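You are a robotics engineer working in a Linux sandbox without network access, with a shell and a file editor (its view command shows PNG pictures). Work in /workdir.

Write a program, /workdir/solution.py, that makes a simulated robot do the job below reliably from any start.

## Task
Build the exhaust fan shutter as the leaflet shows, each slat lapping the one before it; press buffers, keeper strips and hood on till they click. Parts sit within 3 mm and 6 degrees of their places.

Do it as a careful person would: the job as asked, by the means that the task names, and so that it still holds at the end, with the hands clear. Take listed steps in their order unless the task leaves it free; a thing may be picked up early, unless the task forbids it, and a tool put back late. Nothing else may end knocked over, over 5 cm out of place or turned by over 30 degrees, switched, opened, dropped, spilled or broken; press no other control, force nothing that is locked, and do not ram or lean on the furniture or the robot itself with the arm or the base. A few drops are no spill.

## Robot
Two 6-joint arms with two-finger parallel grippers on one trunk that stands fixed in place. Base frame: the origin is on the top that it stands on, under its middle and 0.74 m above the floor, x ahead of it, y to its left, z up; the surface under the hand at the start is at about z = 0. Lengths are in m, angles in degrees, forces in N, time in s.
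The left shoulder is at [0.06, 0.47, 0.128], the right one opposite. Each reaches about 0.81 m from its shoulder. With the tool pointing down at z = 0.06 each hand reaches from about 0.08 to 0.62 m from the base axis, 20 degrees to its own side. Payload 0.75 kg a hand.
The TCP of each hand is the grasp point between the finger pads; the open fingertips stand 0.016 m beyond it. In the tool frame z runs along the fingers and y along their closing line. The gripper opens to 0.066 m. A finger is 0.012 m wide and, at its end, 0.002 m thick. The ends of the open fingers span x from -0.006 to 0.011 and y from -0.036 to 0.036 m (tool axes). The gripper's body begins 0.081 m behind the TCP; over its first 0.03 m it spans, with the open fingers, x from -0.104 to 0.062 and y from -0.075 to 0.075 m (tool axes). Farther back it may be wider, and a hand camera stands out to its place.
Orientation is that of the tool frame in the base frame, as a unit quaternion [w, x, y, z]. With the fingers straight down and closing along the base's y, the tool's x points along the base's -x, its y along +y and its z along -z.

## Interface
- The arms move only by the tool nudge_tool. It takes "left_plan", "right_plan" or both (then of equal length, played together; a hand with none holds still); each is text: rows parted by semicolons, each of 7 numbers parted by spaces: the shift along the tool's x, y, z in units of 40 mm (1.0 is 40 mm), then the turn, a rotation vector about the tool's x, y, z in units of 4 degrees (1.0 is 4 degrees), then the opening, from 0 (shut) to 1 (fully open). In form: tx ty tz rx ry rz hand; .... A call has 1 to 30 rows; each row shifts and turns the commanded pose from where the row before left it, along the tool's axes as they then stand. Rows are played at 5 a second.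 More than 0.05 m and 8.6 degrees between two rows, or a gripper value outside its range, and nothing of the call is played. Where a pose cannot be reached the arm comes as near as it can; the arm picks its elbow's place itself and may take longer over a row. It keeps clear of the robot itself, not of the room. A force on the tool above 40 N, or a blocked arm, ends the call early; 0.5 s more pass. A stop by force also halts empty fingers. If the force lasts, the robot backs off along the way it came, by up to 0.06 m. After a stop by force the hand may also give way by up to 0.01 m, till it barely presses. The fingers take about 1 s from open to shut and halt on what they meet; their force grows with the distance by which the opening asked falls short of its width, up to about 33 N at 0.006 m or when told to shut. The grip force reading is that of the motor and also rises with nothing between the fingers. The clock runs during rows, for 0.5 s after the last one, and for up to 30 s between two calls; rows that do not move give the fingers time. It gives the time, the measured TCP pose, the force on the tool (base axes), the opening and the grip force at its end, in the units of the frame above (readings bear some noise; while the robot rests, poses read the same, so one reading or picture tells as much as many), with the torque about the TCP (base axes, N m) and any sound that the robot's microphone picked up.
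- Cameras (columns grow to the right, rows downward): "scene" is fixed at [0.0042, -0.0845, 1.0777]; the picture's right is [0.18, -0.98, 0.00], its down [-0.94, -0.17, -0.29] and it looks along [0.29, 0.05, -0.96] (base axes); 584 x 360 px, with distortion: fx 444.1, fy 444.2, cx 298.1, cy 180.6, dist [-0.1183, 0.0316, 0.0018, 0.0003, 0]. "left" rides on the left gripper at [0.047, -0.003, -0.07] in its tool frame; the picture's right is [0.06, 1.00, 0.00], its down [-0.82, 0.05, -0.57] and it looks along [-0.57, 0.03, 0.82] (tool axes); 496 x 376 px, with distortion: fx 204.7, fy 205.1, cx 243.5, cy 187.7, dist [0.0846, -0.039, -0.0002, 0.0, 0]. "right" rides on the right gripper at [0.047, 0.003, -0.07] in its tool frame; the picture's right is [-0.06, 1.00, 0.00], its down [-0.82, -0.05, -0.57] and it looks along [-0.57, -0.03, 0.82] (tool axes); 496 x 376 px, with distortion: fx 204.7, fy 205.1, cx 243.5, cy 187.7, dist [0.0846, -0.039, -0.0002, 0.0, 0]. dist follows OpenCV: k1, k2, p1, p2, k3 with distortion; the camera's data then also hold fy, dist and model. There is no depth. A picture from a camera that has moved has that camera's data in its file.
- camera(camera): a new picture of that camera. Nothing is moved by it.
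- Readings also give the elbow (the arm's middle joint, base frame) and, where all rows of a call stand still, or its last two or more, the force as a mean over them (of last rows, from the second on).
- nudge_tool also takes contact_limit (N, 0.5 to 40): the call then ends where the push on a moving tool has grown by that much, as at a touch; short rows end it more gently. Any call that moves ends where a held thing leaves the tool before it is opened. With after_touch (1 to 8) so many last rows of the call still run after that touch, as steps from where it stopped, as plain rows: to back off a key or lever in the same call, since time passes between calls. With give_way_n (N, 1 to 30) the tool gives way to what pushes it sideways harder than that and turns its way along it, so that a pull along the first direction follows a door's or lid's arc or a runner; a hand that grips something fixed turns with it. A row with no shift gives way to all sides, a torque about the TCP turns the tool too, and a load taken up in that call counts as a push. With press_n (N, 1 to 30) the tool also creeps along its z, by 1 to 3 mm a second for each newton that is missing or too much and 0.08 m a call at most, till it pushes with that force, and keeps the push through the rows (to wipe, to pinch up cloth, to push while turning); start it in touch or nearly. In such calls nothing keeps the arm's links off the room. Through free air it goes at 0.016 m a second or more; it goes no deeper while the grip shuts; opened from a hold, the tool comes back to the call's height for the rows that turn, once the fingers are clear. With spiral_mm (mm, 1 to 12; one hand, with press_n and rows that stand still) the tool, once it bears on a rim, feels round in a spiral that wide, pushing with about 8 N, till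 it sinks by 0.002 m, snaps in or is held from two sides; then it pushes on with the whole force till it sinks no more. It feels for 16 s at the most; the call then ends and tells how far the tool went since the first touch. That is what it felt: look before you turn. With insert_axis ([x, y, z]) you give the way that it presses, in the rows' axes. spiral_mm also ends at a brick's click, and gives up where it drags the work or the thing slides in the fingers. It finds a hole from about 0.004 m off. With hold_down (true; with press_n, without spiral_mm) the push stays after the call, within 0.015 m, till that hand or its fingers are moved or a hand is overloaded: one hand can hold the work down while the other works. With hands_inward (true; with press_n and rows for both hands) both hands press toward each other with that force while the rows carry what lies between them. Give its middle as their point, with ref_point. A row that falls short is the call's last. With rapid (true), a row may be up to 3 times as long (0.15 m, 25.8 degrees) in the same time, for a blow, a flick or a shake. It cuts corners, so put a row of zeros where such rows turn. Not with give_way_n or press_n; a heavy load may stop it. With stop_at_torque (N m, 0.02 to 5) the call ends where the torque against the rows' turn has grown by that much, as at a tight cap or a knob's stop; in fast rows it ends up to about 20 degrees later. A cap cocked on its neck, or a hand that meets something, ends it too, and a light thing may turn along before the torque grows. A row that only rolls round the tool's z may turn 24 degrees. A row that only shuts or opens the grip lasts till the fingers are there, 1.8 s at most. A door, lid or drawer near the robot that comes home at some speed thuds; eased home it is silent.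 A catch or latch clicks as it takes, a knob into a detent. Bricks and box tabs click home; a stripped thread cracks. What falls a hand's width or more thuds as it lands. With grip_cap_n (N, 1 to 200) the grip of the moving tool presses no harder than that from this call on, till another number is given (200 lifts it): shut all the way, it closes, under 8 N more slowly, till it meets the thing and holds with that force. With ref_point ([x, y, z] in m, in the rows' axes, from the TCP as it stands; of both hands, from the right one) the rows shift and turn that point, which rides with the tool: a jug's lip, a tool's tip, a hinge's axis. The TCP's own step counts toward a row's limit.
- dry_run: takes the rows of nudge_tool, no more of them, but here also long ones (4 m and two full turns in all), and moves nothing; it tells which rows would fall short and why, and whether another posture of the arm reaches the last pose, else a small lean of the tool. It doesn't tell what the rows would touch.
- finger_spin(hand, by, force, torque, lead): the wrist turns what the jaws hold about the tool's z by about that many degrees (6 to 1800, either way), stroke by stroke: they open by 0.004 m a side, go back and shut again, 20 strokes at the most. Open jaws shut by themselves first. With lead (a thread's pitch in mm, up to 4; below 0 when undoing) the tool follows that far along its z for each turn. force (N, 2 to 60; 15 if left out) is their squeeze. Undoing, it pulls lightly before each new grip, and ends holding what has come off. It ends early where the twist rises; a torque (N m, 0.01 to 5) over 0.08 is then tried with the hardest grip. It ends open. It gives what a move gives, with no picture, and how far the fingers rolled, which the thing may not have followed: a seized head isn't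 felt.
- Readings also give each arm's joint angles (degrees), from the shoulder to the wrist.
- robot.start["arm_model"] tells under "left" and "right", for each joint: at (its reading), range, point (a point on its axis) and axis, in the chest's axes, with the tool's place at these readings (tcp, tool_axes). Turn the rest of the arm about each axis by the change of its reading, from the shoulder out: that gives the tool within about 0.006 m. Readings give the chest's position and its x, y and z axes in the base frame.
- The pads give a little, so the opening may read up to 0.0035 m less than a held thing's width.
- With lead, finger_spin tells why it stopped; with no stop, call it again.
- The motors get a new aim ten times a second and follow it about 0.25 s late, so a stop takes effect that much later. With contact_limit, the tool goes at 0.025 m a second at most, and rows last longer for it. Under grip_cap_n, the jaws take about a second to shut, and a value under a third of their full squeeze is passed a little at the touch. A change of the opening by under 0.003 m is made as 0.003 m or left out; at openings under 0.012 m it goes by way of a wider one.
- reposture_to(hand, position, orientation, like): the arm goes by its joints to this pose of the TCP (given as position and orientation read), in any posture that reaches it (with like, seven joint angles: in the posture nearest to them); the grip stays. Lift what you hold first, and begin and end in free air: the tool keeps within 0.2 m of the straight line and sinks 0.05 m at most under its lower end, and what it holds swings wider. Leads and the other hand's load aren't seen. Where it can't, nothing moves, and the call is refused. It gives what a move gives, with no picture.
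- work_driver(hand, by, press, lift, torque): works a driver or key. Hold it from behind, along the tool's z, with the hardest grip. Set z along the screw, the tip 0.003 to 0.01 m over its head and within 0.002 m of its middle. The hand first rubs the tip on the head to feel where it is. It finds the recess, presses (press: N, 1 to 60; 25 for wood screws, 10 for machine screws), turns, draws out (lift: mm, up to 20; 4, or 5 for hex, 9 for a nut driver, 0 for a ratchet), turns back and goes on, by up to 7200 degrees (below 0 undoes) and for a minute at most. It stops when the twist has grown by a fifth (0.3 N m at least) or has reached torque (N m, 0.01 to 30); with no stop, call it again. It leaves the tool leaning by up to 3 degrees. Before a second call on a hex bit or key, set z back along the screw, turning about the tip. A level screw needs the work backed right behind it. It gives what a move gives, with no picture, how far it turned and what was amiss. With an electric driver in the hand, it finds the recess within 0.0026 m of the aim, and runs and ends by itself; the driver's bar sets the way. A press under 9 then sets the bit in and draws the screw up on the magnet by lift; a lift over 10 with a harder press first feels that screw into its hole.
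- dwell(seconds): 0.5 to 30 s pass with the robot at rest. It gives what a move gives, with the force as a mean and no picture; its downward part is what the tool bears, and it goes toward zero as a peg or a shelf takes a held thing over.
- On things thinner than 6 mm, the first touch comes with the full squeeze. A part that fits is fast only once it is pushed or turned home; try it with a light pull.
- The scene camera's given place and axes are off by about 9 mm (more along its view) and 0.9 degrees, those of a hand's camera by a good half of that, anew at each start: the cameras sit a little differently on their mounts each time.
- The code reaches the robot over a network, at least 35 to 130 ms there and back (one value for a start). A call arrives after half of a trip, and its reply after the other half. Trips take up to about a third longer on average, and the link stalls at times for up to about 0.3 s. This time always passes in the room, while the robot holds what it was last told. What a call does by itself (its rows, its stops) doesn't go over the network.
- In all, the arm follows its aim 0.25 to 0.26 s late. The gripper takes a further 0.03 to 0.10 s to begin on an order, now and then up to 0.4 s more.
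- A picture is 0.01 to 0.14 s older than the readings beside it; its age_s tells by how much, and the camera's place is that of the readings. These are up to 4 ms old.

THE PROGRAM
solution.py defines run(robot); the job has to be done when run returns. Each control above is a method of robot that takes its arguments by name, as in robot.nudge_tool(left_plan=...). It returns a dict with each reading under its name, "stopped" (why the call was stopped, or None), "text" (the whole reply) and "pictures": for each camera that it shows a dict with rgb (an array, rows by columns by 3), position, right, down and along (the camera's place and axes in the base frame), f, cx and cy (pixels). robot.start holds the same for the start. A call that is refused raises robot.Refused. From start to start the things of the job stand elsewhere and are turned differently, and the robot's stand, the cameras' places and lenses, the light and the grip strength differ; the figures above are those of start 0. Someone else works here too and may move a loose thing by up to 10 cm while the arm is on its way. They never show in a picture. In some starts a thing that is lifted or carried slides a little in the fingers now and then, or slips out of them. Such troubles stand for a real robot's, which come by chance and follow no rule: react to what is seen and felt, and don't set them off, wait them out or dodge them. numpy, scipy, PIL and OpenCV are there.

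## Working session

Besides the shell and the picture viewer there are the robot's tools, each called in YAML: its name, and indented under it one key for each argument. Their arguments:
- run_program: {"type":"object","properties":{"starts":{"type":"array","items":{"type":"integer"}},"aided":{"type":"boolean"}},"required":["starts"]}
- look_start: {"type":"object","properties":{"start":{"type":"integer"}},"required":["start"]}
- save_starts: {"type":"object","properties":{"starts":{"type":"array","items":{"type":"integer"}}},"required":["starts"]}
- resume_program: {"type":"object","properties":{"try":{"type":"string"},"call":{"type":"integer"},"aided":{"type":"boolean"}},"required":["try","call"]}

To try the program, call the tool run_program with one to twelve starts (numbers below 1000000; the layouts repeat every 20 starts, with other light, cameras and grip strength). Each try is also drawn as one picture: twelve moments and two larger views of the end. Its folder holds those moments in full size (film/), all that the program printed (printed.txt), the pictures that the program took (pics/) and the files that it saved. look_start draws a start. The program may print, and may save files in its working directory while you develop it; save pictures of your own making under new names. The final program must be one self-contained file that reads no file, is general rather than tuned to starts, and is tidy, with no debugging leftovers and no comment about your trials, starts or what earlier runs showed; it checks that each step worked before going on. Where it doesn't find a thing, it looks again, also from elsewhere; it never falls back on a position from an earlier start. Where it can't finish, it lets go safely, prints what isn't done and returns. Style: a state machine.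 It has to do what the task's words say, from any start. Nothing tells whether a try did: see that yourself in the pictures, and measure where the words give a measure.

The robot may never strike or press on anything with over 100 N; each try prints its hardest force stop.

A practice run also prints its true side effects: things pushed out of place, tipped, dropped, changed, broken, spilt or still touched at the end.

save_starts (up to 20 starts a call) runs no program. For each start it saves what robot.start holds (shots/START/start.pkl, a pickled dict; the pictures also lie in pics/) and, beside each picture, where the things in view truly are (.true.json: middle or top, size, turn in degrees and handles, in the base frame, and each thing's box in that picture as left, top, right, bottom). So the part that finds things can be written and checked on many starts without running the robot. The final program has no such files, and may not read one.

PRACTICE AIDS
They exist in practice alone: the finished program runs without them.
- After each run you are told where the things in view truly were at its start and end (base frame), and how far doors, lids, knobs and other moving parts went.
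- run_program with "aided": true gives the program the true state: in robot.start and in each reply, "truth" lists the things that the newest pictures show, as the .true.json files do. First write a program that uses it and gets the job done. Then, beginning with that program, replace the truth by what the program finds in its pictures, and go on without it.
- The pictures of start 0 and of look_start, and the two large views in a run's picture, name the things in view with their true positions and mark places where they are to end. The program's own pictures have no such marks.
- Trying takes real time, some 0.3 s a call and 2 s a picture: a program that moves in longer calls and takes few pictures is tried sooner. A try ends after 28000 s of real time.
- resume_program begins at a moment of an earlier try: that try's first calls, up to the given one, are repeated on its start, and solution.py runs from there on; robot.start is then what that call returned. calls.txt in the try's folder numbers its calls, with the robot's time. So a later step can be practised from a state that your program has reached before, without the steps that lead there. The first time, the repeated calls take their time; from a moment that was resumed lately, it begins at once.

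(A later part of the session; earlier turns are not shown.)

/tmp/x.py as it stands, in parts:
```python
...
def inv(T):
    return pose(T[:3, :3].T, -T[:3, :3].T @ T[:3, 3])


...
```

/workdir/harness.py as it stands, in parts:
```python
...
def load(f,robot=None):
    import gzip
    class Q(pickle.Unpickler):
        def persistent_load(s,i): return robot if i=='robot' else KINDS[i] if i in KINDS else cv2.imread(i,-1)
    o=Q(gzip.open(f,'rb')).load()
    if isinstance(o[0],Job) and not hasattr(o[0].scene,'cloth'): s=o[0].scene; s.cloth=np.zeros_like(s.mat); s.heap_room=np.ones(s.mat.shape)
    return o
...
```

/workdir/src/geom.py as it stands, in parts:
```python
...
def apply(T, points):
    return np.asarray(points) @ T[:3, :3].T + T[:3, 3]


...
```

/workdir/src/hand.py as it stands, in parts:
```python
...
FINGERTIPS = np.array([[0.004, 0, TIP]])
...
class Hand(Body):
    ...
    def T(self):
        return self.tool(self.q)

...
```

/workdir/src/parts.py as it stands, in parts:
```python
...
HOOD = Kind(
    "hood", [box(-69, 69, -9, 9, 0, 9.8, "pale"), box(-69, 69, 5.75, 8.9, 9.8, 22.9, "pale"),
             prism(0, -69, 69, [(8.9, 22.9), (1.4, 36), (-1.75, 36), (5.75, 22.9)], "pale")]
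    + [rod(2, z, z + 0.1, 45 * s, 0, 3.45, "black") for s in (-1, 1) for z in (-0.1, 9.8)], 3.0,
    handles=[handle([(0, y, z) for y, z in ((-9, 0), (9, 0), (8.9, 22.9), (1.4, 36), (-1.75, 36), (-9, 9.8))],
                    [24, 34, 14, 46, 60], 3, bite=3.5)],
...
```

```bash
cd /workdir; sed -i 's/mat = (np.abs(red + blue + 0.36) < 0.14) \& (np.abs(red - blue - 0.05) < 0.5)/mat = (np.abs(red + blue + 0.34) < 0.16) \& (np.abs(red - blue - 0.05) < 0.42)/' src/view.py; python t82.py | tail -32; cat sh.py; ls runs/047_start808/pics | grep png | sort -n | tail -50 | tr '\n' ' '; python sh.py 047_start808 4 0.8 '86*' '87*' '88*' '89*' '90*'
```

```text
[[ -0.261  -0.271  89.     -0.124  -0.02    0.967   0.235  -0.477  -0.009  -0.126]
 [ -0.217  -0.247  96.     -0.011  -0.011   0.99    0.242  -0.474   0.007  -0.118]
 [ -0.189  -0.233 101.     -0.009  -0.009   0.992   0.246  -0.465   0.029  -0.114]
 [ -0.161  -0.211 110.75    0.      0.      1.      0.254  -0.452   0.053  -0.107]
 [ -0.144  -0.197 118.      0.      0.      1.      0.261  -0.444   0.06   -0.1  ]
 [ -0.122  -0.179 125.      0.      0.      1.      0.271  -0.435   0.068  -0.086]
 [ -0.094  -0.156 135.85    0.01    0.009   1.008   0.29   -0.425   0.08   -0.063]
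 [ -0.068  -0.144 148.31    0.012   0.012   1.01    0.296  -0.413   0.089  -0.056]
 [ -0.009  -0.122 156.      0.016   0.03    1.081   0.3    -0.408   0.098  -0.038]]
[[805.      1.     -0.009  -0.232 111.     -0.124   0.03    1.081   0.246  -0.459   0.036  -0.11 ]
 [532.      1.     -0.048  -0.23  107.     -0.022  -0.02    0.972   0.255  -0.47    0.045  -0.117]
 [503.      1.     -0.065  -0.217 128.     -0.016  -0.018   1.008   0.242  -0.449   0.022  -0.11 ]
 [559.      0.     -0.212  -0.168 136.      0.016  -0.001   0.993   0.277  -0.429   0.078  -0.087]
 [523.      1.     -0.087  -0.247  96.      0.      0.013   1.      0.254  -0.451   0.055  -0.095]
 [217.      0.     -0.221  -0.158  96.      0.013   0.      1.      0.296  -0.439   0.098  -0.104]
 [504.      0.     -0.261  -0.122 122.      0.013   0.001   1.008   0.293  -0.462   0.073  -0.097]
 [524.      1.     -0.118  -0.201  99.      0.      0.012   1.      0.275  -0.466   0.064  -0.103]
 [403.      0.     -0.161  -0.208 101.      0.      0.012   1.      0.284  -0.427   0.081  -0.072]
 [410.      1.     -0.233  -0.131 106.      0.012   0.      1.      0.266  -0.443   0.073  -0.107]
 [204.      1.     -0.154  -0.188 105.      0.     -0.012   1.      0.257  -0.457   0.065  -0.108]
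 [204.      0.     -0.218  -0.151 107.      0.012   0.011   1.      0.289  -0.451   0.089  -0.093]]
[-0.394 -0.391 -0.34  -0.283 -0.241] [-0.139 -0.065  0.055  0.185  0.223]
805 left [0.01  0.005 0.008 0.007 0.01  0.009]
805 right [0.008 0.01  0.008 0.007 0.006 0.009]
504 left [0.012 0.011 0.008 0.004 0.009 0.009]
504 right [0.008 0.009 0.009 0.008 0.007 0.004]
3 left [0.007 0.01  0.009 0.009 0.007 0.008]
3 right [0.002 0.005 0.003 0.01  0.017 0.012]
801 left [0.017 0.008 0.008 0.008 0.008 0.01 ]
801 right [0.012 0.01  0.01  0.011 0.013 0.01 ]
import sys,glob,cv2,numpy as np
from dev import sheet
run=sys.argv[1]; cols=int(sys.argv[2]); sc=float(sys.argv[3])
ims=[]
for p in sys.argv[4:]:
    for f in sorted(glob.glob(f'/workdir/runs/{run}*/{p}*.jpg')+glob.glob(f'/workdir/runs/{run}*/{p}*.png')+glob.glob(f'/workdir/runs/{run}*/dbg/{p}*.jpg')):
        im=cv2.imread(f)[:,:,::-1]; im=cv2.resize(im,None,fx=sc,fy=sc,interpolation=cv2.INTER_AREA if sc<1 else cv2.INTER_CUBIC).copy()
        cv2.putText(im,f.split('/')[-1][:-4],(3,14),0,0.5,(255,255,0),1,cv2.LINE_AA); ims.append(im)
sheet(ims,cols); print(len(ims))
823_right.png 825_right.png 834_right.png 841_right.png 850_right.png 863_right.png 874_left.png 876_left.png 879_right.png 882_right.png 885_right.png 896_right.png 901_right.png 904_right.png 906_right.png 916_right.png 921_right.png 924_right.png 926_right.png 936_left.png 939_right.png 941_right.png 943_right.png 952_left.png 955_right.png 957_right.png 959_right.png 974_left.png 977_right.png 980_right.png 992_left.png 994_left.png 996_left.png 1000_right.png 1010_left.png 1012_left.png 1014_left.png 1018_right.png 1035_left.png 1038_right.png 1040_right.png 1043_right.png 1054_left.png 1057_right.png 1059_right.png 1061_right.png 1071_left.png 1074_right.png 1076_right.png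 1078_right.png Traceback (most recent call last):
  File "/workdir/sh.py", line 9, in <module>
    sheet(ims,cols); print(len(ims))
    ~~~~~^^^^^^^^^^
  File "/workdir/dev.py", line 42, in sheet
    ims=list(ims); H=max(i.shape[0] for i in ims);W=max(i.shape[1] for i in ims)
                     ~~~^^^^^^^^^^^^^^^^^^^^^^^^^
ValueError: max() iterable argument is empty
```

View /workdir/v/m.png

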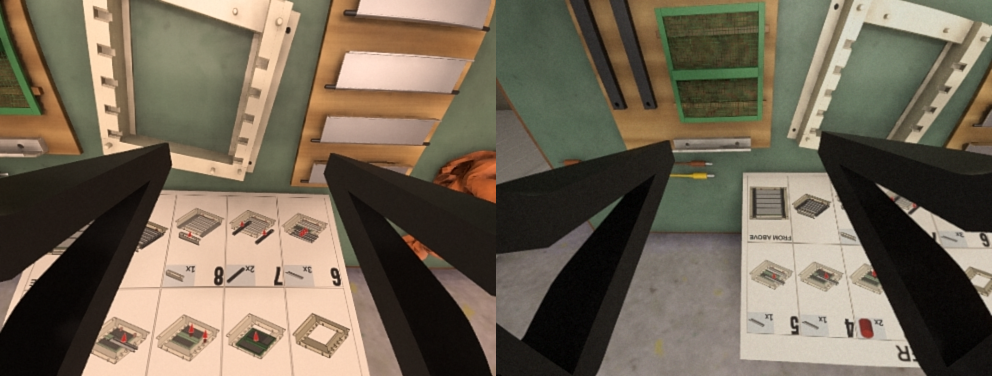

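```bash
cd /workdir; python sh.py 047_start808 4 0.8 'pics/87?_right' 'pics/88?_right' 'pics/89?_right' 'pics/90?_right' 'pics/91?_right' 'pics/92?_right' 'pics/939_right' 'pics/94?_right'; cat src/plan.py | sed -n 1,175p
```

```text
14
from src.scene import *

HEADROOM = 0.032
FRAME_HOME = np.array([0.275, 0.045, 180])
LEANS = (0, 10, -10, 20, -20, 28, -28, 35, -40)
ROLLS = (0, 7, -7, 14, -14, 22, -22)
PAD_GIVE = 1.1 * MM


def cheapest(options, extra):
    """Of some (cost, item), the one that costs least with extra(item) added, which is dear to reckon."""
    best = np.inf, None
    for cost, item in sorted(options, key=lambda option: option[0]):
        if cost >= best[0]:
            break
        best = min(best, (cost + extra(item), item), key=lambda option: option[0])
    return best


def within_reach(hand, T):
    """T, or else the nearest pose toward the shoulder that the hand reaches."""
    inward = unit((hand.shoulder - T[:3, 3]) * (1, 1, 0))
    return min((pose(p=way * inward) @ T for way in np.arange(0, 0.07, 0.01)), key=lambda T: hand.joints_for(T) is None)


def slant(T):
    return angle(T[:3, 2], -Z)


class Grasp:
    """A way to grip a part from above, with the camera looking along the handle."""

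    def __init__(self, handle, way, offset, lean, roll, swivel):
        self.handle, self.way, self.offset, self.lean, self.roll, self.swivel = handle, way, offset, lean, roll, swivel

    def at(self, P):
        """The tool's pose for a part at P, the part's width between the fingers, and the way up from there."""
        axis = self.way * P[:3, :3] @ self.handle.axis
        across = turn(Z, self.swivel) @ unit(np.cross(-Z, axis))
        upright = np.c_[np.cross(across, -Z), across, -Z] @ turn(X, self.roll)
        across, up, R = upright[:, 1], -upright[:, 2], upright @ turn(Y, self.lean)
        section = apply(P, self.handle.section) + self.offset * axis
        side, height = section @ across, section @ up
        widest = min(height[side > side.max() - 2.5 * MM].max(), height[side < side.min() + 2.5 * MM].max())
        tips = min(height.min() + self.handle.clear, widest - self.handle.bite) + 5 * MM * abs(R[:, 0] @ up)
        pinch = min(height.mean(), tips + 6 * MM)
        touch = section.mean(0) + across * ((side.max() + side.min()) / 2 - side.mean()) + up * (pinch - height.mean())
        return pose(R, touch + R[:, 2] * (tips - pinch) / (R[:, 2] @ up) - R @ FINGERTIPS[0]), np.ptp(side), up

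    def skew(self, kind, P):
        """The cost of pads that meet a part askew: a block turns flat against them, but a slat is flipped."""
        T, width, up = self.at(P)
        if kind is not SLAT:
            return (kind in STRIPS) * max(0, np.degrees(np.arccos(np.abs(T[:3, 1] @ P[:3, :3]).max().clip(0, 1))) - 14) / 6
        side, height = np.array([T[:3, 1], up]) @ apply(P, self.handle.section).T
        one, other = height[side > side.max() - 2.5 * MM], height[side < side.min() + 2.5 * MM]
        return max(0, np.degrees(max(one.min() - other.max(), other.min() - one.max()) / width) - 7) / 3


def grasps(kind, P):
    """The grasps of a part at P, each with its cost."""
    leans, rolls = LEANS[:9 if kind is BUFFER else 7], ROLLS[:7 if kind in STRIPS and tilt(P) > 4 else 1]
    swivels = (0, 16, -16) if kind is BUFFER and 45 < tilt(P) < 135 else (0,)
    return [(abs(lean) / 15 + abs(roll) / 24 + abs(swivel) / 3 + 0.25 * rank
             + 1.5 * (offset > 0.05 or kind is FRAME and handle is not kind.handles[0]), Grasp(handle, way, offset, lean, roll, swivel))
            for handle in kind.handles if abs(P[2, :3] @ handle.axis) < 0.55
            for way, (rank, offset), lean, roll, swivel in itertools.product((1, -1), enumerate(handle.offsets), leans, rolls, swivels)]


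def squared(kind, held):
    """A part's pose in the tool once the pads have turned it flat against them, if it is nearly so."""
    facing = held[:3, np.abs(held[1, :3]).argmax()]
    if kind is BUFFER and abs(held[1, 2]) < 0.7:
        facing = unit(Y - held[1, 2] * held[:3, 2])
    facing = facing * np.sign(facing[1])
    if angle(facing, Y) > (25 if kind in (KEEPER, HOOD) else 18):
        return held
    pads = pose(p=FINGERTIPS[0] - 3 * MM * Z)
    return pads @ pose(rot(np.cross(facing, Y))) @ inv(pads) @ held


def unrest(kind, P):
    """How far a part that is let go at P is from standing: 0 if it stands, more if it will lie, most on its head."""
    if kind is not BUFFER:
        return min(angle(P[2, :3], R[2]) / 10 + 4 * (R[2, 2] < 0.9) for R, _ in kind.rests)
    return min(abs(tilt(P) - rest) / 12 + rest / 10 + 19 * (abs(tilt(P) - rest) > 28) for rest in (0, 90, 180))


class Planner:
    """Chooses the poses of the hands."""

    def __init__(self, scene, hands):
        self.scene, self.hands, self.failed = scene, hands, []
        self.blocked = 0  # how often the fingers have met something on their way down to this part

    def effort(self, hand, T, opening, margin=0.0):
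        """The cost of a pose: for an awkward posture, for coming near things, and for having failed before."""
        cost, fingers = hand.strain(T), apply(T, finger_points(opening))
        if cost == np.inf or self.scene.elbow_room(np.vstack([fingers, apply(T, BODY_POINTS)])).min() < -5 * MM:
            return np.inf
        tops = CLUTTER_TOP + 5 * MM * min(self.blocked, 2), 0
        maybe, surely = (np.clip(margin + 1 * MM - self.scene.room(fingers, clutter), 0, 6 * MM) for clutter in tops)
        body = margin + 8 * MM - self.scene.room(apply(T, BODY_POINTS))
        again = sum(4 * np.exp(-np.sum((gap(T, other) / np.repeat([0.012, 0.3], 3)) ** 2)) for other in self.failed)
        return cost + (maybe.sum() + 2 * np.maximum(surely - 2 * MM, 0).sum()) / (10 * MM) + max(body.max(), 0) / (3 * MM) + again

    def vantage(self, hand, corners, azimuth, dip=22):
        """A pose from which a hand's camera sees some corners, looking about that way and `dip` degrees off straight down."""
        def stand(option):
            swing, tip, aim, roll, distance = option
            R = turn(Z, azimuth + swing) @ turn(X, roll) @ DOWN @ turn(Y, aim - dip - tip)
            return pose(R, corners.mean(0) - R @ (turn(Y, -aim) @ Z * distance + hand.mount[:3, 3]))

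        def extra(option):
            T = stand(option)
            hidden = 12 * np.mean(~hand.blank.shows(hand.blank.project(apply(inv(T @ hand.mount), corners))))
            return hidden + self.effort(hand, T, FULL_OPENING, 0.025)

        options = itertools.product((0, 20, -20, 45, -45, 90, -90, 180), (0, 15, -15), (18, 27), (0, 20, -20), np.arange(0.13, 0.29, 0.03))
        cost, best = cheapest([(abs(o[0]) / 40 + abs(o[1]) / 15 + abs(o[3]) / 15 + o[4] / 0.07, o) for o in options], extra)
        note("  vantage", hand.side, cost, best)  #DEV
        if cost > 14:
            raise Trouble("there is no place to look from")
        return stand(best)

    def route(self, hand, T, load):
        """The joint angles of a way to T that stays high and clear of the tall things, with some points of a load."""
        points = np.vstack([BODY_POINTS, finger_points(FULL_OPENING), load])
        height = self.scene.assembly.corners[:, 2].max() + HEADROOM
        first, last = (within_reach(hand, raised(P, max(0, height - apply(P, points)[:, 2].min()))) for P in (hand.T, T))
        wanted = min(0.025, *(self.scene.elbow_room(apply(P, points)).min() - 2 * MM for P in (hand.T, T)))
        hubs = [(x, P[1, 3], max(first[2, 3], last[2, 3]) + lift) for lift in (0, 0.05) for x in (0.28, 0.22, 0.34) for P in (last, first)]

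        def aloft(q):
            high = hand.joints_for(raised(hand.tool(q), max(0, height - apply(hand.tool(q), points)[:, 2].min())), q)
            return q if high is None else high

        best, up = (-np.inf, None), hand.way(hand.q, [first])
        for stops in [[]] + [[pose(P[:3, :3], hub) for P in (first, last)] for hub in hubs]:
            over = [aloft(q) for q in hand.way(up[-1], stops + [last])]
            way = up[1:] + over[1:] + hand.path(over[-1], T, STRIDE)
            swept = np.vstack([apply(hand.tool(q), points) for q in way])
            room = min(self.scene.elbow_room(swept).min(), min(map(hand.foot_room, way)) + wanted + 2 * MM)
            best = max(best, (room, way), key=lambda option: option[0])
            if room > wanted:
                break
        return best[1]

    def frame_sites(self):
        """The best few places for the frame, each with its cost: on bare mat, where both hands reach all of it."""
        space, sites = self.scene.open_space(), []
        for shift in itertools.product(np.arange(-30, 41, 10) * MM, np.arange(-30, 41, 5) * MM, (0, -6, 6)):
            x, y, yaw = FRAME_HOME + shift
            site = pose(turn(Z, yaw), (x, y, 0))
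            under = apply(site, footprint(FRAME.size[:2] / 2))
            cramped = max(0, 0.014 - space[self.scene.cells(under)].min()) / (2 * MM)
            sites.append((self.remoteness(site) + cramped + 60 * max(0, np.mean(self.scene.ground(under) > 4 * MM) - 0.02), site))
        return sorted(sites, key=lambda site: site[0])[:6]

    @staticmethod
    def remoteness(T):
        """How far a frame at T is from where the hands reach it best; up to 1 is near enough."""
        return np.linalg.norm(np.r_[T[:2, 3] - FRAME_HOME[:2], wrap(heading(T) - FRAME_HOME[2])] / (0.016, 0.018, 12))

    def delivery(self, hand, kind, held, width, goals):
        """The cheapest of some (cost, pose) to which a hand can bring a part."""
        def extra(P):
            T = P @ inv(held)
            there = hand.strain(T) + hand.burden(T, P) if kind is FRAME else self.effort(hand, T, width + 3 * MM)
            return hand.strain(raised(T, 0.05)) + there

        return cheapest([(cost + 0.1 * max(0, slant(P @ inv(held)) - 22), P) for cost, P in goals if slant(P @ inv(held)) < 38], extra)

    @staticmethod
    def detour(kind, held):
```

View /workdir/v/m.png

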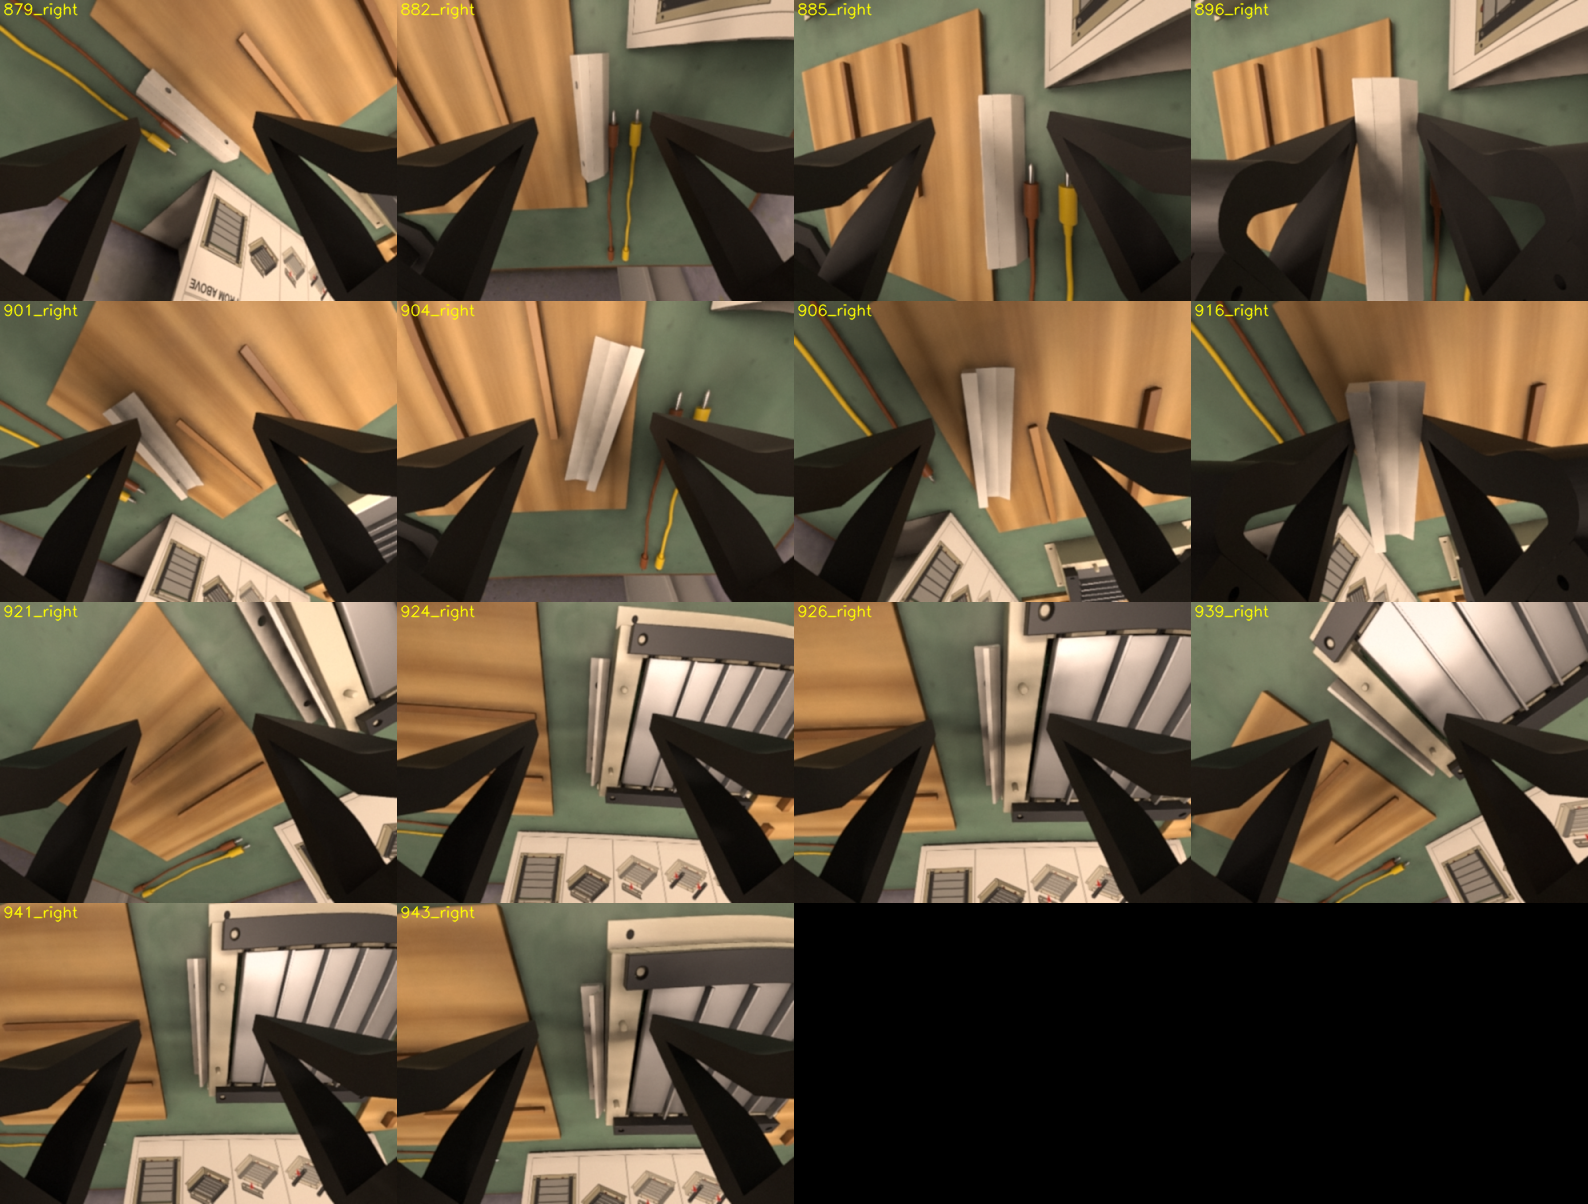

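```bash
cd /workdir; for d in runs/0{3,4}*_start*; do f=$d/detail.txt; if [ -f $f ]; then n=$(grep -c "STATE hand_over hood" $f); k=$(grep -c "STATE hand_over keeper" $f); s=$(grep -c "STATE hand_over slat" $f); else n=-; k=-; s=-; fi; p=$(grep -h "hand_over" $d/printed.txt | cut -c1-110 | tr '\n' '|'); if [ "$n$k$s" != "000" -a "$n$k$s" != "---" -o -n "$p" ]; then echo "$d hood=$n keeper=$k slat=$s $p"; fi; done; grep -h "hood, " runs/04*/printed.txt | sed 's/^[0-9]* //; s/row [0-9]*/row/' | cut -c1-110 | sort | uniq -c | sort -rn
```

```text
runs/030_start0 hood=1 keeper=1 slat=0 
runs/030_start10 hood=2 keeper=1 slat=1 1043 hood, hand_over: dropped on purpose|
runs/037_start112 hood=1 keeper=0 slat=0 
runs/037_start200 hood=1 keeper=0 slat=0 
runs/037_start203 hood=1 keeper=0 slat=0 
runs/037_start217 hood=1 keeper=0 slat=0 
runs/038_start306 hood=1 keeper=0 slat=0 
runs/038_start310 hood=1 keeper=0 slat=0 
runs/042_start403 hood=1 keeper=0 slat=0 596 hood, hand_over: the right arm was stopped: stopped in row 16 (right hand): the held thing left the tool; |
runs/042_start408 hood=1 keeper=0 slat=0 
runs/042_start410 hood=1 keeper=0 slat=0 
runs/042_start411 hood=1 keeper=0 slat=0 
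runs/042_start412 hood=1 keeper=0 slat=0 
runs/042_start418 hood=1 keeper=0 slat=0 
runs/042_start419 hood=0 keeper=0 slat=1 
runs/043_start606 hood=- keeper=- slat=- hood, hand_over: the right arm was stopped: stopped in row 29 (right hand): the held thing left the tool; the |
runs/043_start608 hood=- keeper=- slat=- hood, hand_over: the right arm was stopped: stopped in row 6 (right hand): the held thing left the tool; the c|
runs/045_start611 hood=- keeper=- slat=- slat, hand_over: it does not sit in the fingers as it should|
runs/046_start703 hood=1 keeper=0 slat=0 
runs/046_start706 hood=1 keeper=0 slat=0 
runs/046_start708 hood=1 keeper=0 slat=0 
runs/046_start710 hood=1 keeper=0 slat=0 
runs/046_start711 hood=1 keeper=0 slat=0 
runs/046_start712 hood=1 keeper=0 slat=1 
runs/046_start718 hood=1 keeper=0 slat=0 
runs/047_start808 hood=- keeper=- slat=- hood, hand_over: the right arm was stopped: stopped in row 7 (right hand): the held thing left the tool; the c|hood, hand_over: the right arm was stopped: stopped in row 16 (right hand): the held thing left the tool; the |
      9 hood, pick: something is in the fingers' way
      5 hood, hand_over: the right arm was stopped: stopped in row (right hand): the held thing left the tool; the com
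      2 hood, insert: the frame is not where it was
      1 hood, release: the left arm was stopped: stopped in row (left hand): the force on the tool passed its limit at
      1 hood, pick: the right arm was stopped: stopped in row (right hand): the held thing left the tool; the commande
      1 hood, pick: the fingers did not close on it as they should
```

```bash
cd /workdir; cat > t83.py <<'EOF'
import sys,glob
from harness import *
ims=[]
for f in sorted(glob.glob('runs/04[26]_*/ck/*hand_over*')+glob.glob('runs/03[78]_*/ck/*hand_over*')):
    try: job,state=load(f)
    except Exception as e: print(f,e); continue
    if job.kind is not HOOD: continue
    h=job.held; sec=HOOD.handles[0].section.copy(); x=(inv(h)@np.r_[FINGERTIPS[0],1])[0]; sec[:,0]=x
    p=apply(h,sec)*1e3
    print(f.split('/')[1],'w%.1f'%(job.hand.width*1e3),'x%.0f'%(x*1e3),'pitch %.0f'%np.degrees(np.arcsin(h[2,0])),'lie',round(np.degrees(np.arctan2(job.part.T[2,1],job.part.T[2,2]))),'foot z',p[:2,2].round(1),'y',p[:2,1].round(1),'lip z',p[3:5,2].round(1),'y',p[3:5,1].round(1))
EOF
python t83.py; grep -n "hand_over" -B25 -A12 runs/042_start403/detail.txt | cut -c1-220 | head -70
```

```text
037_start112 w35.2 x45 pitch -9 lie 83 foot z [19.2  1.6] y [-16.2 -18.7] lip z [4.1 7.2] y [18.  18.5]
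037_start200 w36.1 x45 pitch -0 lie 105 foot z [11.7 -5.6] y [-18.7 -13.7] lip z [11.7 14.7] y [18.8 17.9]
037_start203 w36.0 x44 pitch -20 lie 112 foot z [17.1  0.8] y [-18.6 -14. ] lip z [16.1 19. ] y [18.9 18.1]
037_start217 w35.3 x-46 pitch 3 lie 87 foot z [19.2  1.3] y [16.8 18.5] lip z [5.3 8.5] y [-18.1 -18.4]
038_start306 w35.9 x-46 pitch -1 lie 108 foot z [ 8.7 -8.2] y [18.6 12.2] lip z [11.7 14.6] y [-18.8 -17.7]
038_start310 w36.1 x45 pitch -10 lie 126 foot z [13.1 -3.8] y [-18.7 -13.1] lip z [14.4 17.4] y [18.7 17.7]
042_start403 w35.9 x44 pitch -11 lie 111 foot z [11.1 -5.3] y [-18.6 -11.9] lip z [14.8 17.6] y [18.7 17.6]
042_start408 w35.6 x50 pitch 28 lie 119 foot z [18.1  2.9] y [-18.8 -14. ] lip z [18.1 20.7] y [18.7 17.8]
042_start410 w35.8 x44 pitch -10 lie 126 foot z [13.  -3.5] y [-18.6 -12.1] lip z [16.3 19.2] y [18.7 17.6]
042_start411 w35.5 x-46 pitch 1 lie 103 foot z [17.6 -0.4] y [18.1 16.6] lip z [10.3 13.4] y [-18.6 -18.3]
042_start412 w35.5 x45 pitch -9 lie 83 foot z [20.3  2.7] y [-16.1 -18.6] lip z [5.3 8.4] y [18.1 18.5]
042_start418 w34.8 x-59 pitch 21 lie 83 foot z [19.7  2.9] y [17.8 17.7] lip z [10. 13.] y [-18.3 -18.3]
046_start703 w35.9 x45 pitch -12 lie 111 foot z [11.1 -5.1] y [-18.5 -11.6] lip z [15.3 18.1] y [18.7 17.5]
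046_start706 w36.0 x-45 pitch -1 lie 109 foot z [ 7.6 -9.2] y [18.5 12.1] lip z [10.7 13.6] y [-18.8 -17.7]
046_start708 w35.5 x49 pitch 28 lie 119 foot z [17.8  2.6] y [-18.8 -13.8] lip z [18.1 20.8] y [18.7 17.8]
046_start710 w36.0 x-44 pitch 10 lie 126 foot z [12.6 -4.1] y [18.7 12.6] lip z [15.  17.9] y [-18.7 -17.7]
046_start711 w35.6 x-45 pitch 1 lie 104 foot z [18.6  0.8] y [18.3 15.9] lip z [13.2 16.3] y [-18.8 -18.4]
046_start712 w34.4 x45 pitch 0 lie 82 foot z [18.5  0.8] y [-15.8 -18.6] lip z [2.7 5.8] y [18.2 18.7]
046_start718 w35.0 x-60 pitch 22 lie 83 foot z [20.1  3.5] y [17.5 18.2] lip z [ 9.4 12.3] y [-18.1 -18.2]
609-573 STATE find hood 10 t=1032.4 real=1778
610-573   leads [(0.71, [0.545, -0.193]), (0.52, [0.323, -0.268]), (0.51, [0.5, -0.304]), (0.33, [0.509, -0.184]), (0.31, [0.359, -0.271]), (0.3, [0.512, -0.376])]
611-573   vantage right 4.64 (-20, -15, 18, 0, np.float64(0.22))
612-576   examine hood 0.643 0 0.93 [94, 93, 93, 72, 69, 58, 56, 56, 52] at [542, -190, 18] 178 112
613-576   vantage right 3.14 (0, 0, 18, 0, np.float64(0.22))
614-579   examine hood 0.736 0 0.878 [91, 91, 91, 91, 74, 73, 68, 56, 55, 52] at [542, -190, 18] 178 111
615-579   sight hood W0.89 m0.91 w0.82 c0.92 s0.3 n173 [ 0.2  0.  -0.9  0.5 -0.1  0. ]
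616-579   sight hood W0.93 m0.94 w0.87 c0.96 s0.2 n164 [-0.1  0.   0.7 -0.2  0.3 -0. ]
617-579   check [[-266.0, 169.0, -9.7], [-265.9, 173.4, -9.6]] 111 False
618-579 STATE pick hood 10 t=1058.2 real=1826
619-579   pick right 12.2 1 0.046 -10 0 0 0.013
620-581   sight hood W0.85 m0.90 w0.81 c0.80 s0.7 n212 [ 0.  -0.6  0.4 -0.   0.  -0.1]
621-583       lower 26.8 [-0.44  0.24 26.83 -0.02 -0.14 -0.07] F [1.5 0.5 1. ]
622-584       lower 21 [-1.51  0.11 21.01  0.19 -0.37  0.13] F [ 0.2 -0.3  0.3]
623-585       lower 16.2 [-0.83  0.1  16.25 -0.05 -0.28  0.21] F [-0.3 -0.5  0. ]
624-586       lower 13.4 [ 0.84 -0.24 13.44  0.16 -1.1   0.3 ] F [0.3 0.8 1.5]
625-587       lower 9.14 [ 0.21  0.36  9.16  0.29 -0.85  0.08] F [-1.  -0.3  1.8]
626-588       lower 5.46 [-0.98 -0.23  5.46 -0.05 -0.37  0.05] F [0.2 0.  0.5]
627-589       lower 1.08 [-0.73 -0.64  1.08 -0.39 -0.18  0.23] F [-0.5 -2.1  0.9]
628-590       lower 0.936 [ 0.   -0.05  0.94 -0.16 -0.4   0.26] F [-0.6 -1.   1.5]
629-591       lower 0.97 [ 0.32  0.25  0.98 -0.06 -0.51  0.26] F [-0.1 -0.1  2.9]
630-593   grip 35.9 37.3
631-595   held W0.80 m0.86 w0.72 c0.79 s0.8 n209 [ -0.8   1.8   5.6 -21.2   1.   -1.2]
632-595 STATE route hood 10 t=1082.6 real=1858
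633-595   route inf 8.59
634:595 STATE hand_over hood 10 t=1082.6 real=1858
635-595   meeting 0.529 (array([[-0.98,  0.2 , -0.  ,  0.32],       [-0.11, -0.55,  0.83, -0.16],       [ 0.17,  0.81,  0.56,  0.13],       [ 0.  ,  0.  ,  0.  ,  1.  ]]), array([[-1.  ,  0.  ,  0.  , -0.02],       [ 0. 
636-596     ! stopped in row 16 (right hand): the held thing left the tool; the commanded pose is now the measured one heard: thud | stopped in row 16 (right hand): the held thing left the tool; the commanded pose is now
637:596 PRINT hood, hand_over: the right arm was stopped: stopped in row 16 (right hand): the held thing left the tool; the commanded pose is now the measured one
638-596 STATE recover hood 10 t=1088.3 real=1866
639-598 STATE find hood 10 t=1091.3 real=1869
640-598   leads [(0.52, [0.323, -0.268]), (0.51, [0.5, -0.307]), (0.32, [0.359, -0.271]), (0.3, [0.512, -0.376])]
641-598   vantage right 3.41 (-20, 0, 18, 0, np.float64(0.19))
642-600   examine hood 0.74 150 0.724 [73, 73, 69, 64, 48, 45, 45, 44, 37] at [304, -160, 33] 151 7
643-600   vantage right 2.29 (0, 0, 27, 0, np.float64(0.16))
644-602   examine hood 0.659 150 0.665 [74, 74, 61, 38, 37, 35, 33, 29, 28, 25] at [304, -158, 32] 151 4
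645-602   vantage right 2.79 (-20, 0, 27, 0, np.float64(0.16))
646-604   examine hood 0.793 156 0.697 [73, 73, 47, 47, 35, 29, 28, 26, 24, 21] at [305, -158, 32] 151 5
647-604   sight hood W0.71 m0.81 w0.60 c0.62 s0.3 n207 [ 0.7 -0.1 -0.7 -0.3 -0.2 -0.5]
648-604   sight hood W0.72 m0.81 w0.57 c0.68 s0.1 n256 [-0.1  0.3 -0.1  0.4 -0.3  0. ]
649-604   sight hood W0.77 m0.85 w0.68 c0.71 s0.3 n422 [-0.5 -0.3  0.7 -0.2  0.7  0.2]
```

```bash
cd /workdir; awk '$4=="camera"{n++} {print}' runs/047_start808/calls.txt | sed -n '850,875p' | tr '\n' ';'; ls runs/047_start808/pics | grep png | sort -n | awk -F_ '$1>590 && $1<830' | tr '\n' ' '; python sh.py 047_start808 6 0.55 'pics/6[4-9]?_right' 'pics/7??_right' 'pics/80?_right'
```

```text
850 1536.5 s nudge_tool;851 1537.5 s nudge_tool;852 1538.5 s nudge_tool;853 1539.4 s nudge_tool;854 1540.4 s nudge_tool;855 1541.4 s nudge_tool;856 1542.7 s nudge_tool;857 1544.7 s nudge_tool;858 1544.7 s camera;859 1549.4 s nudge_tool;860 1550.3 s nudge_tool;861 1552.1 s nudge_tool;862 1558.3 s nudge_tool;863 1558.4 s camera;864 1565.1 s nudge_tool;865 1565.1 s camera;866 1574.3 s nudge_tool;867 1574.3 s camera;868 1575.7 s nudge_tool;869 1576.7 s nudge_tool;870 1577.7 s nudge_tool;871 1578.6 s nudge_tool;872 1579.6 s nudge_tool;873 1580.5 s nudge_tool;874 1582.3 s nudge_tool;875 1586.0 s nudge_tool;592_right.png 594_right.png 596_right.png 598_right.png 600_right.png 603_left.png 605_left.png 607_left.png 609_left.png 611_left.png 614_right.png 617_right.png 620_right.png 623_left.png 627_left.png 629_left.png 631_left.png 633_left.png 635_left.png 638_right.png 640_right.png 642_right.png 644_right.png 647_right.png 649_right.png 651_right.png 654_left.png 656_left.png 658_left.png 660_left.png 663_right.png 668_right.png 670_right.png 672_right.png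 674_right.png 676_right.png 679_left.png 681_left.png 683_left.png 685_left.png 687_left.png 690_right.png 692_right.png 696_right.png 698_right.png 700_right.png 702_right.png 705_right.png 708_left.png 710_left.png 712_left.png 714_left.png 716_left.png 719_right.png 721_right.png 724_right.png 727_left.png 729_left.png 732_left.png 734_left.png 738_left.png 740_left.png 742_left.png 744_left.png 746_left.png 749_right.png 751_right.png 753_right.png 755_right.png 757_right.png 759_right.png 761_right.png 765_left.png 767_left.png 769_left.png 771_left.png 774_right.png 778_right.png 780_right.png 782_right.png 784_right.png 786_right.png 789_left.png 791_left.png 793_left.png 795_left.png 797_left.png 800_right.png 803_right.png 806_right.png 808_right.png 810_right.png 812_right.png 823_right.png 825_right.png 39
```

View /workdir/v/m.png

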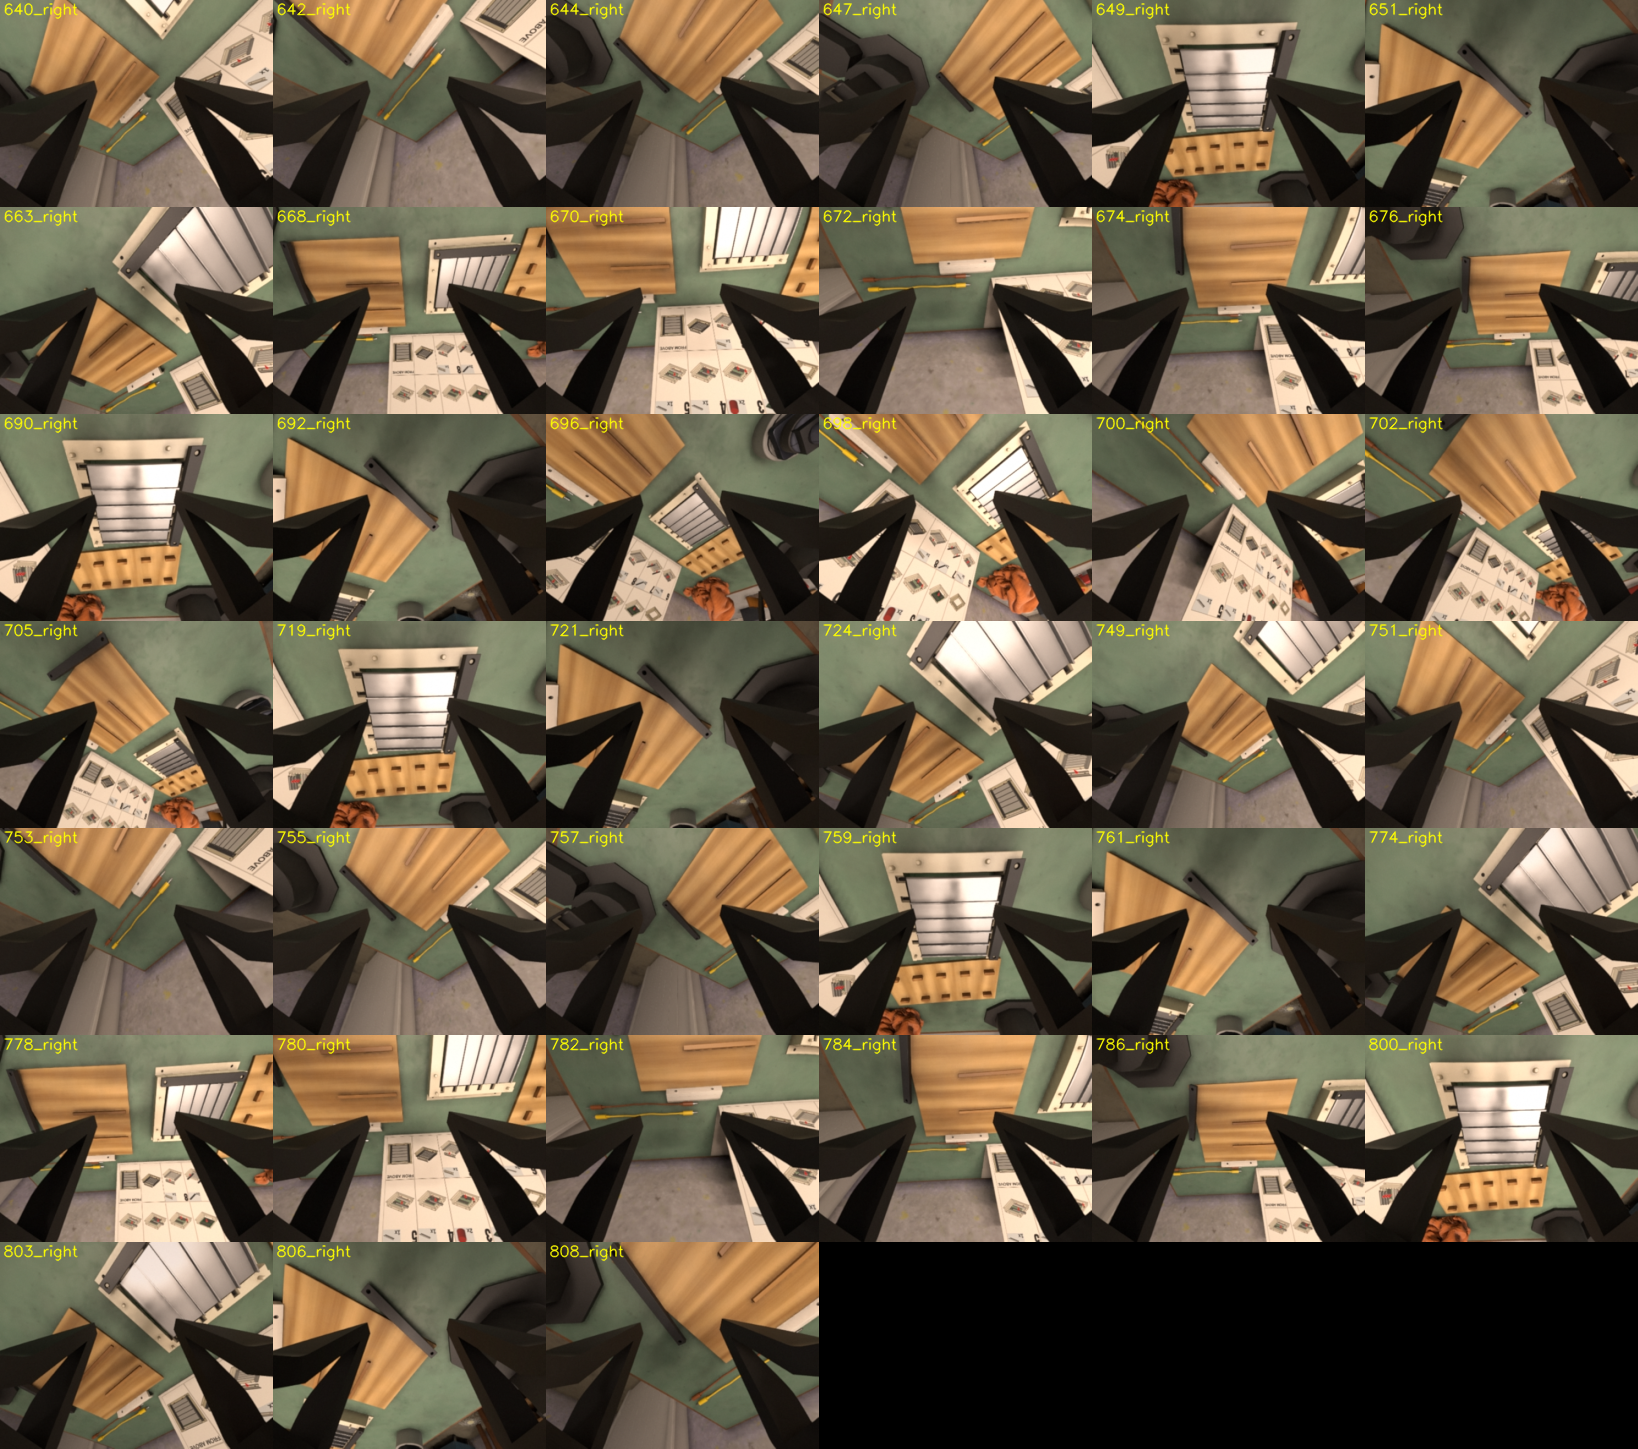

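save_starts:
  starts: [808]

```text
shots/808: start.pkl, pics/000_scene.true.json, pics/000_right.true.json, pics/000_left.true.json
```

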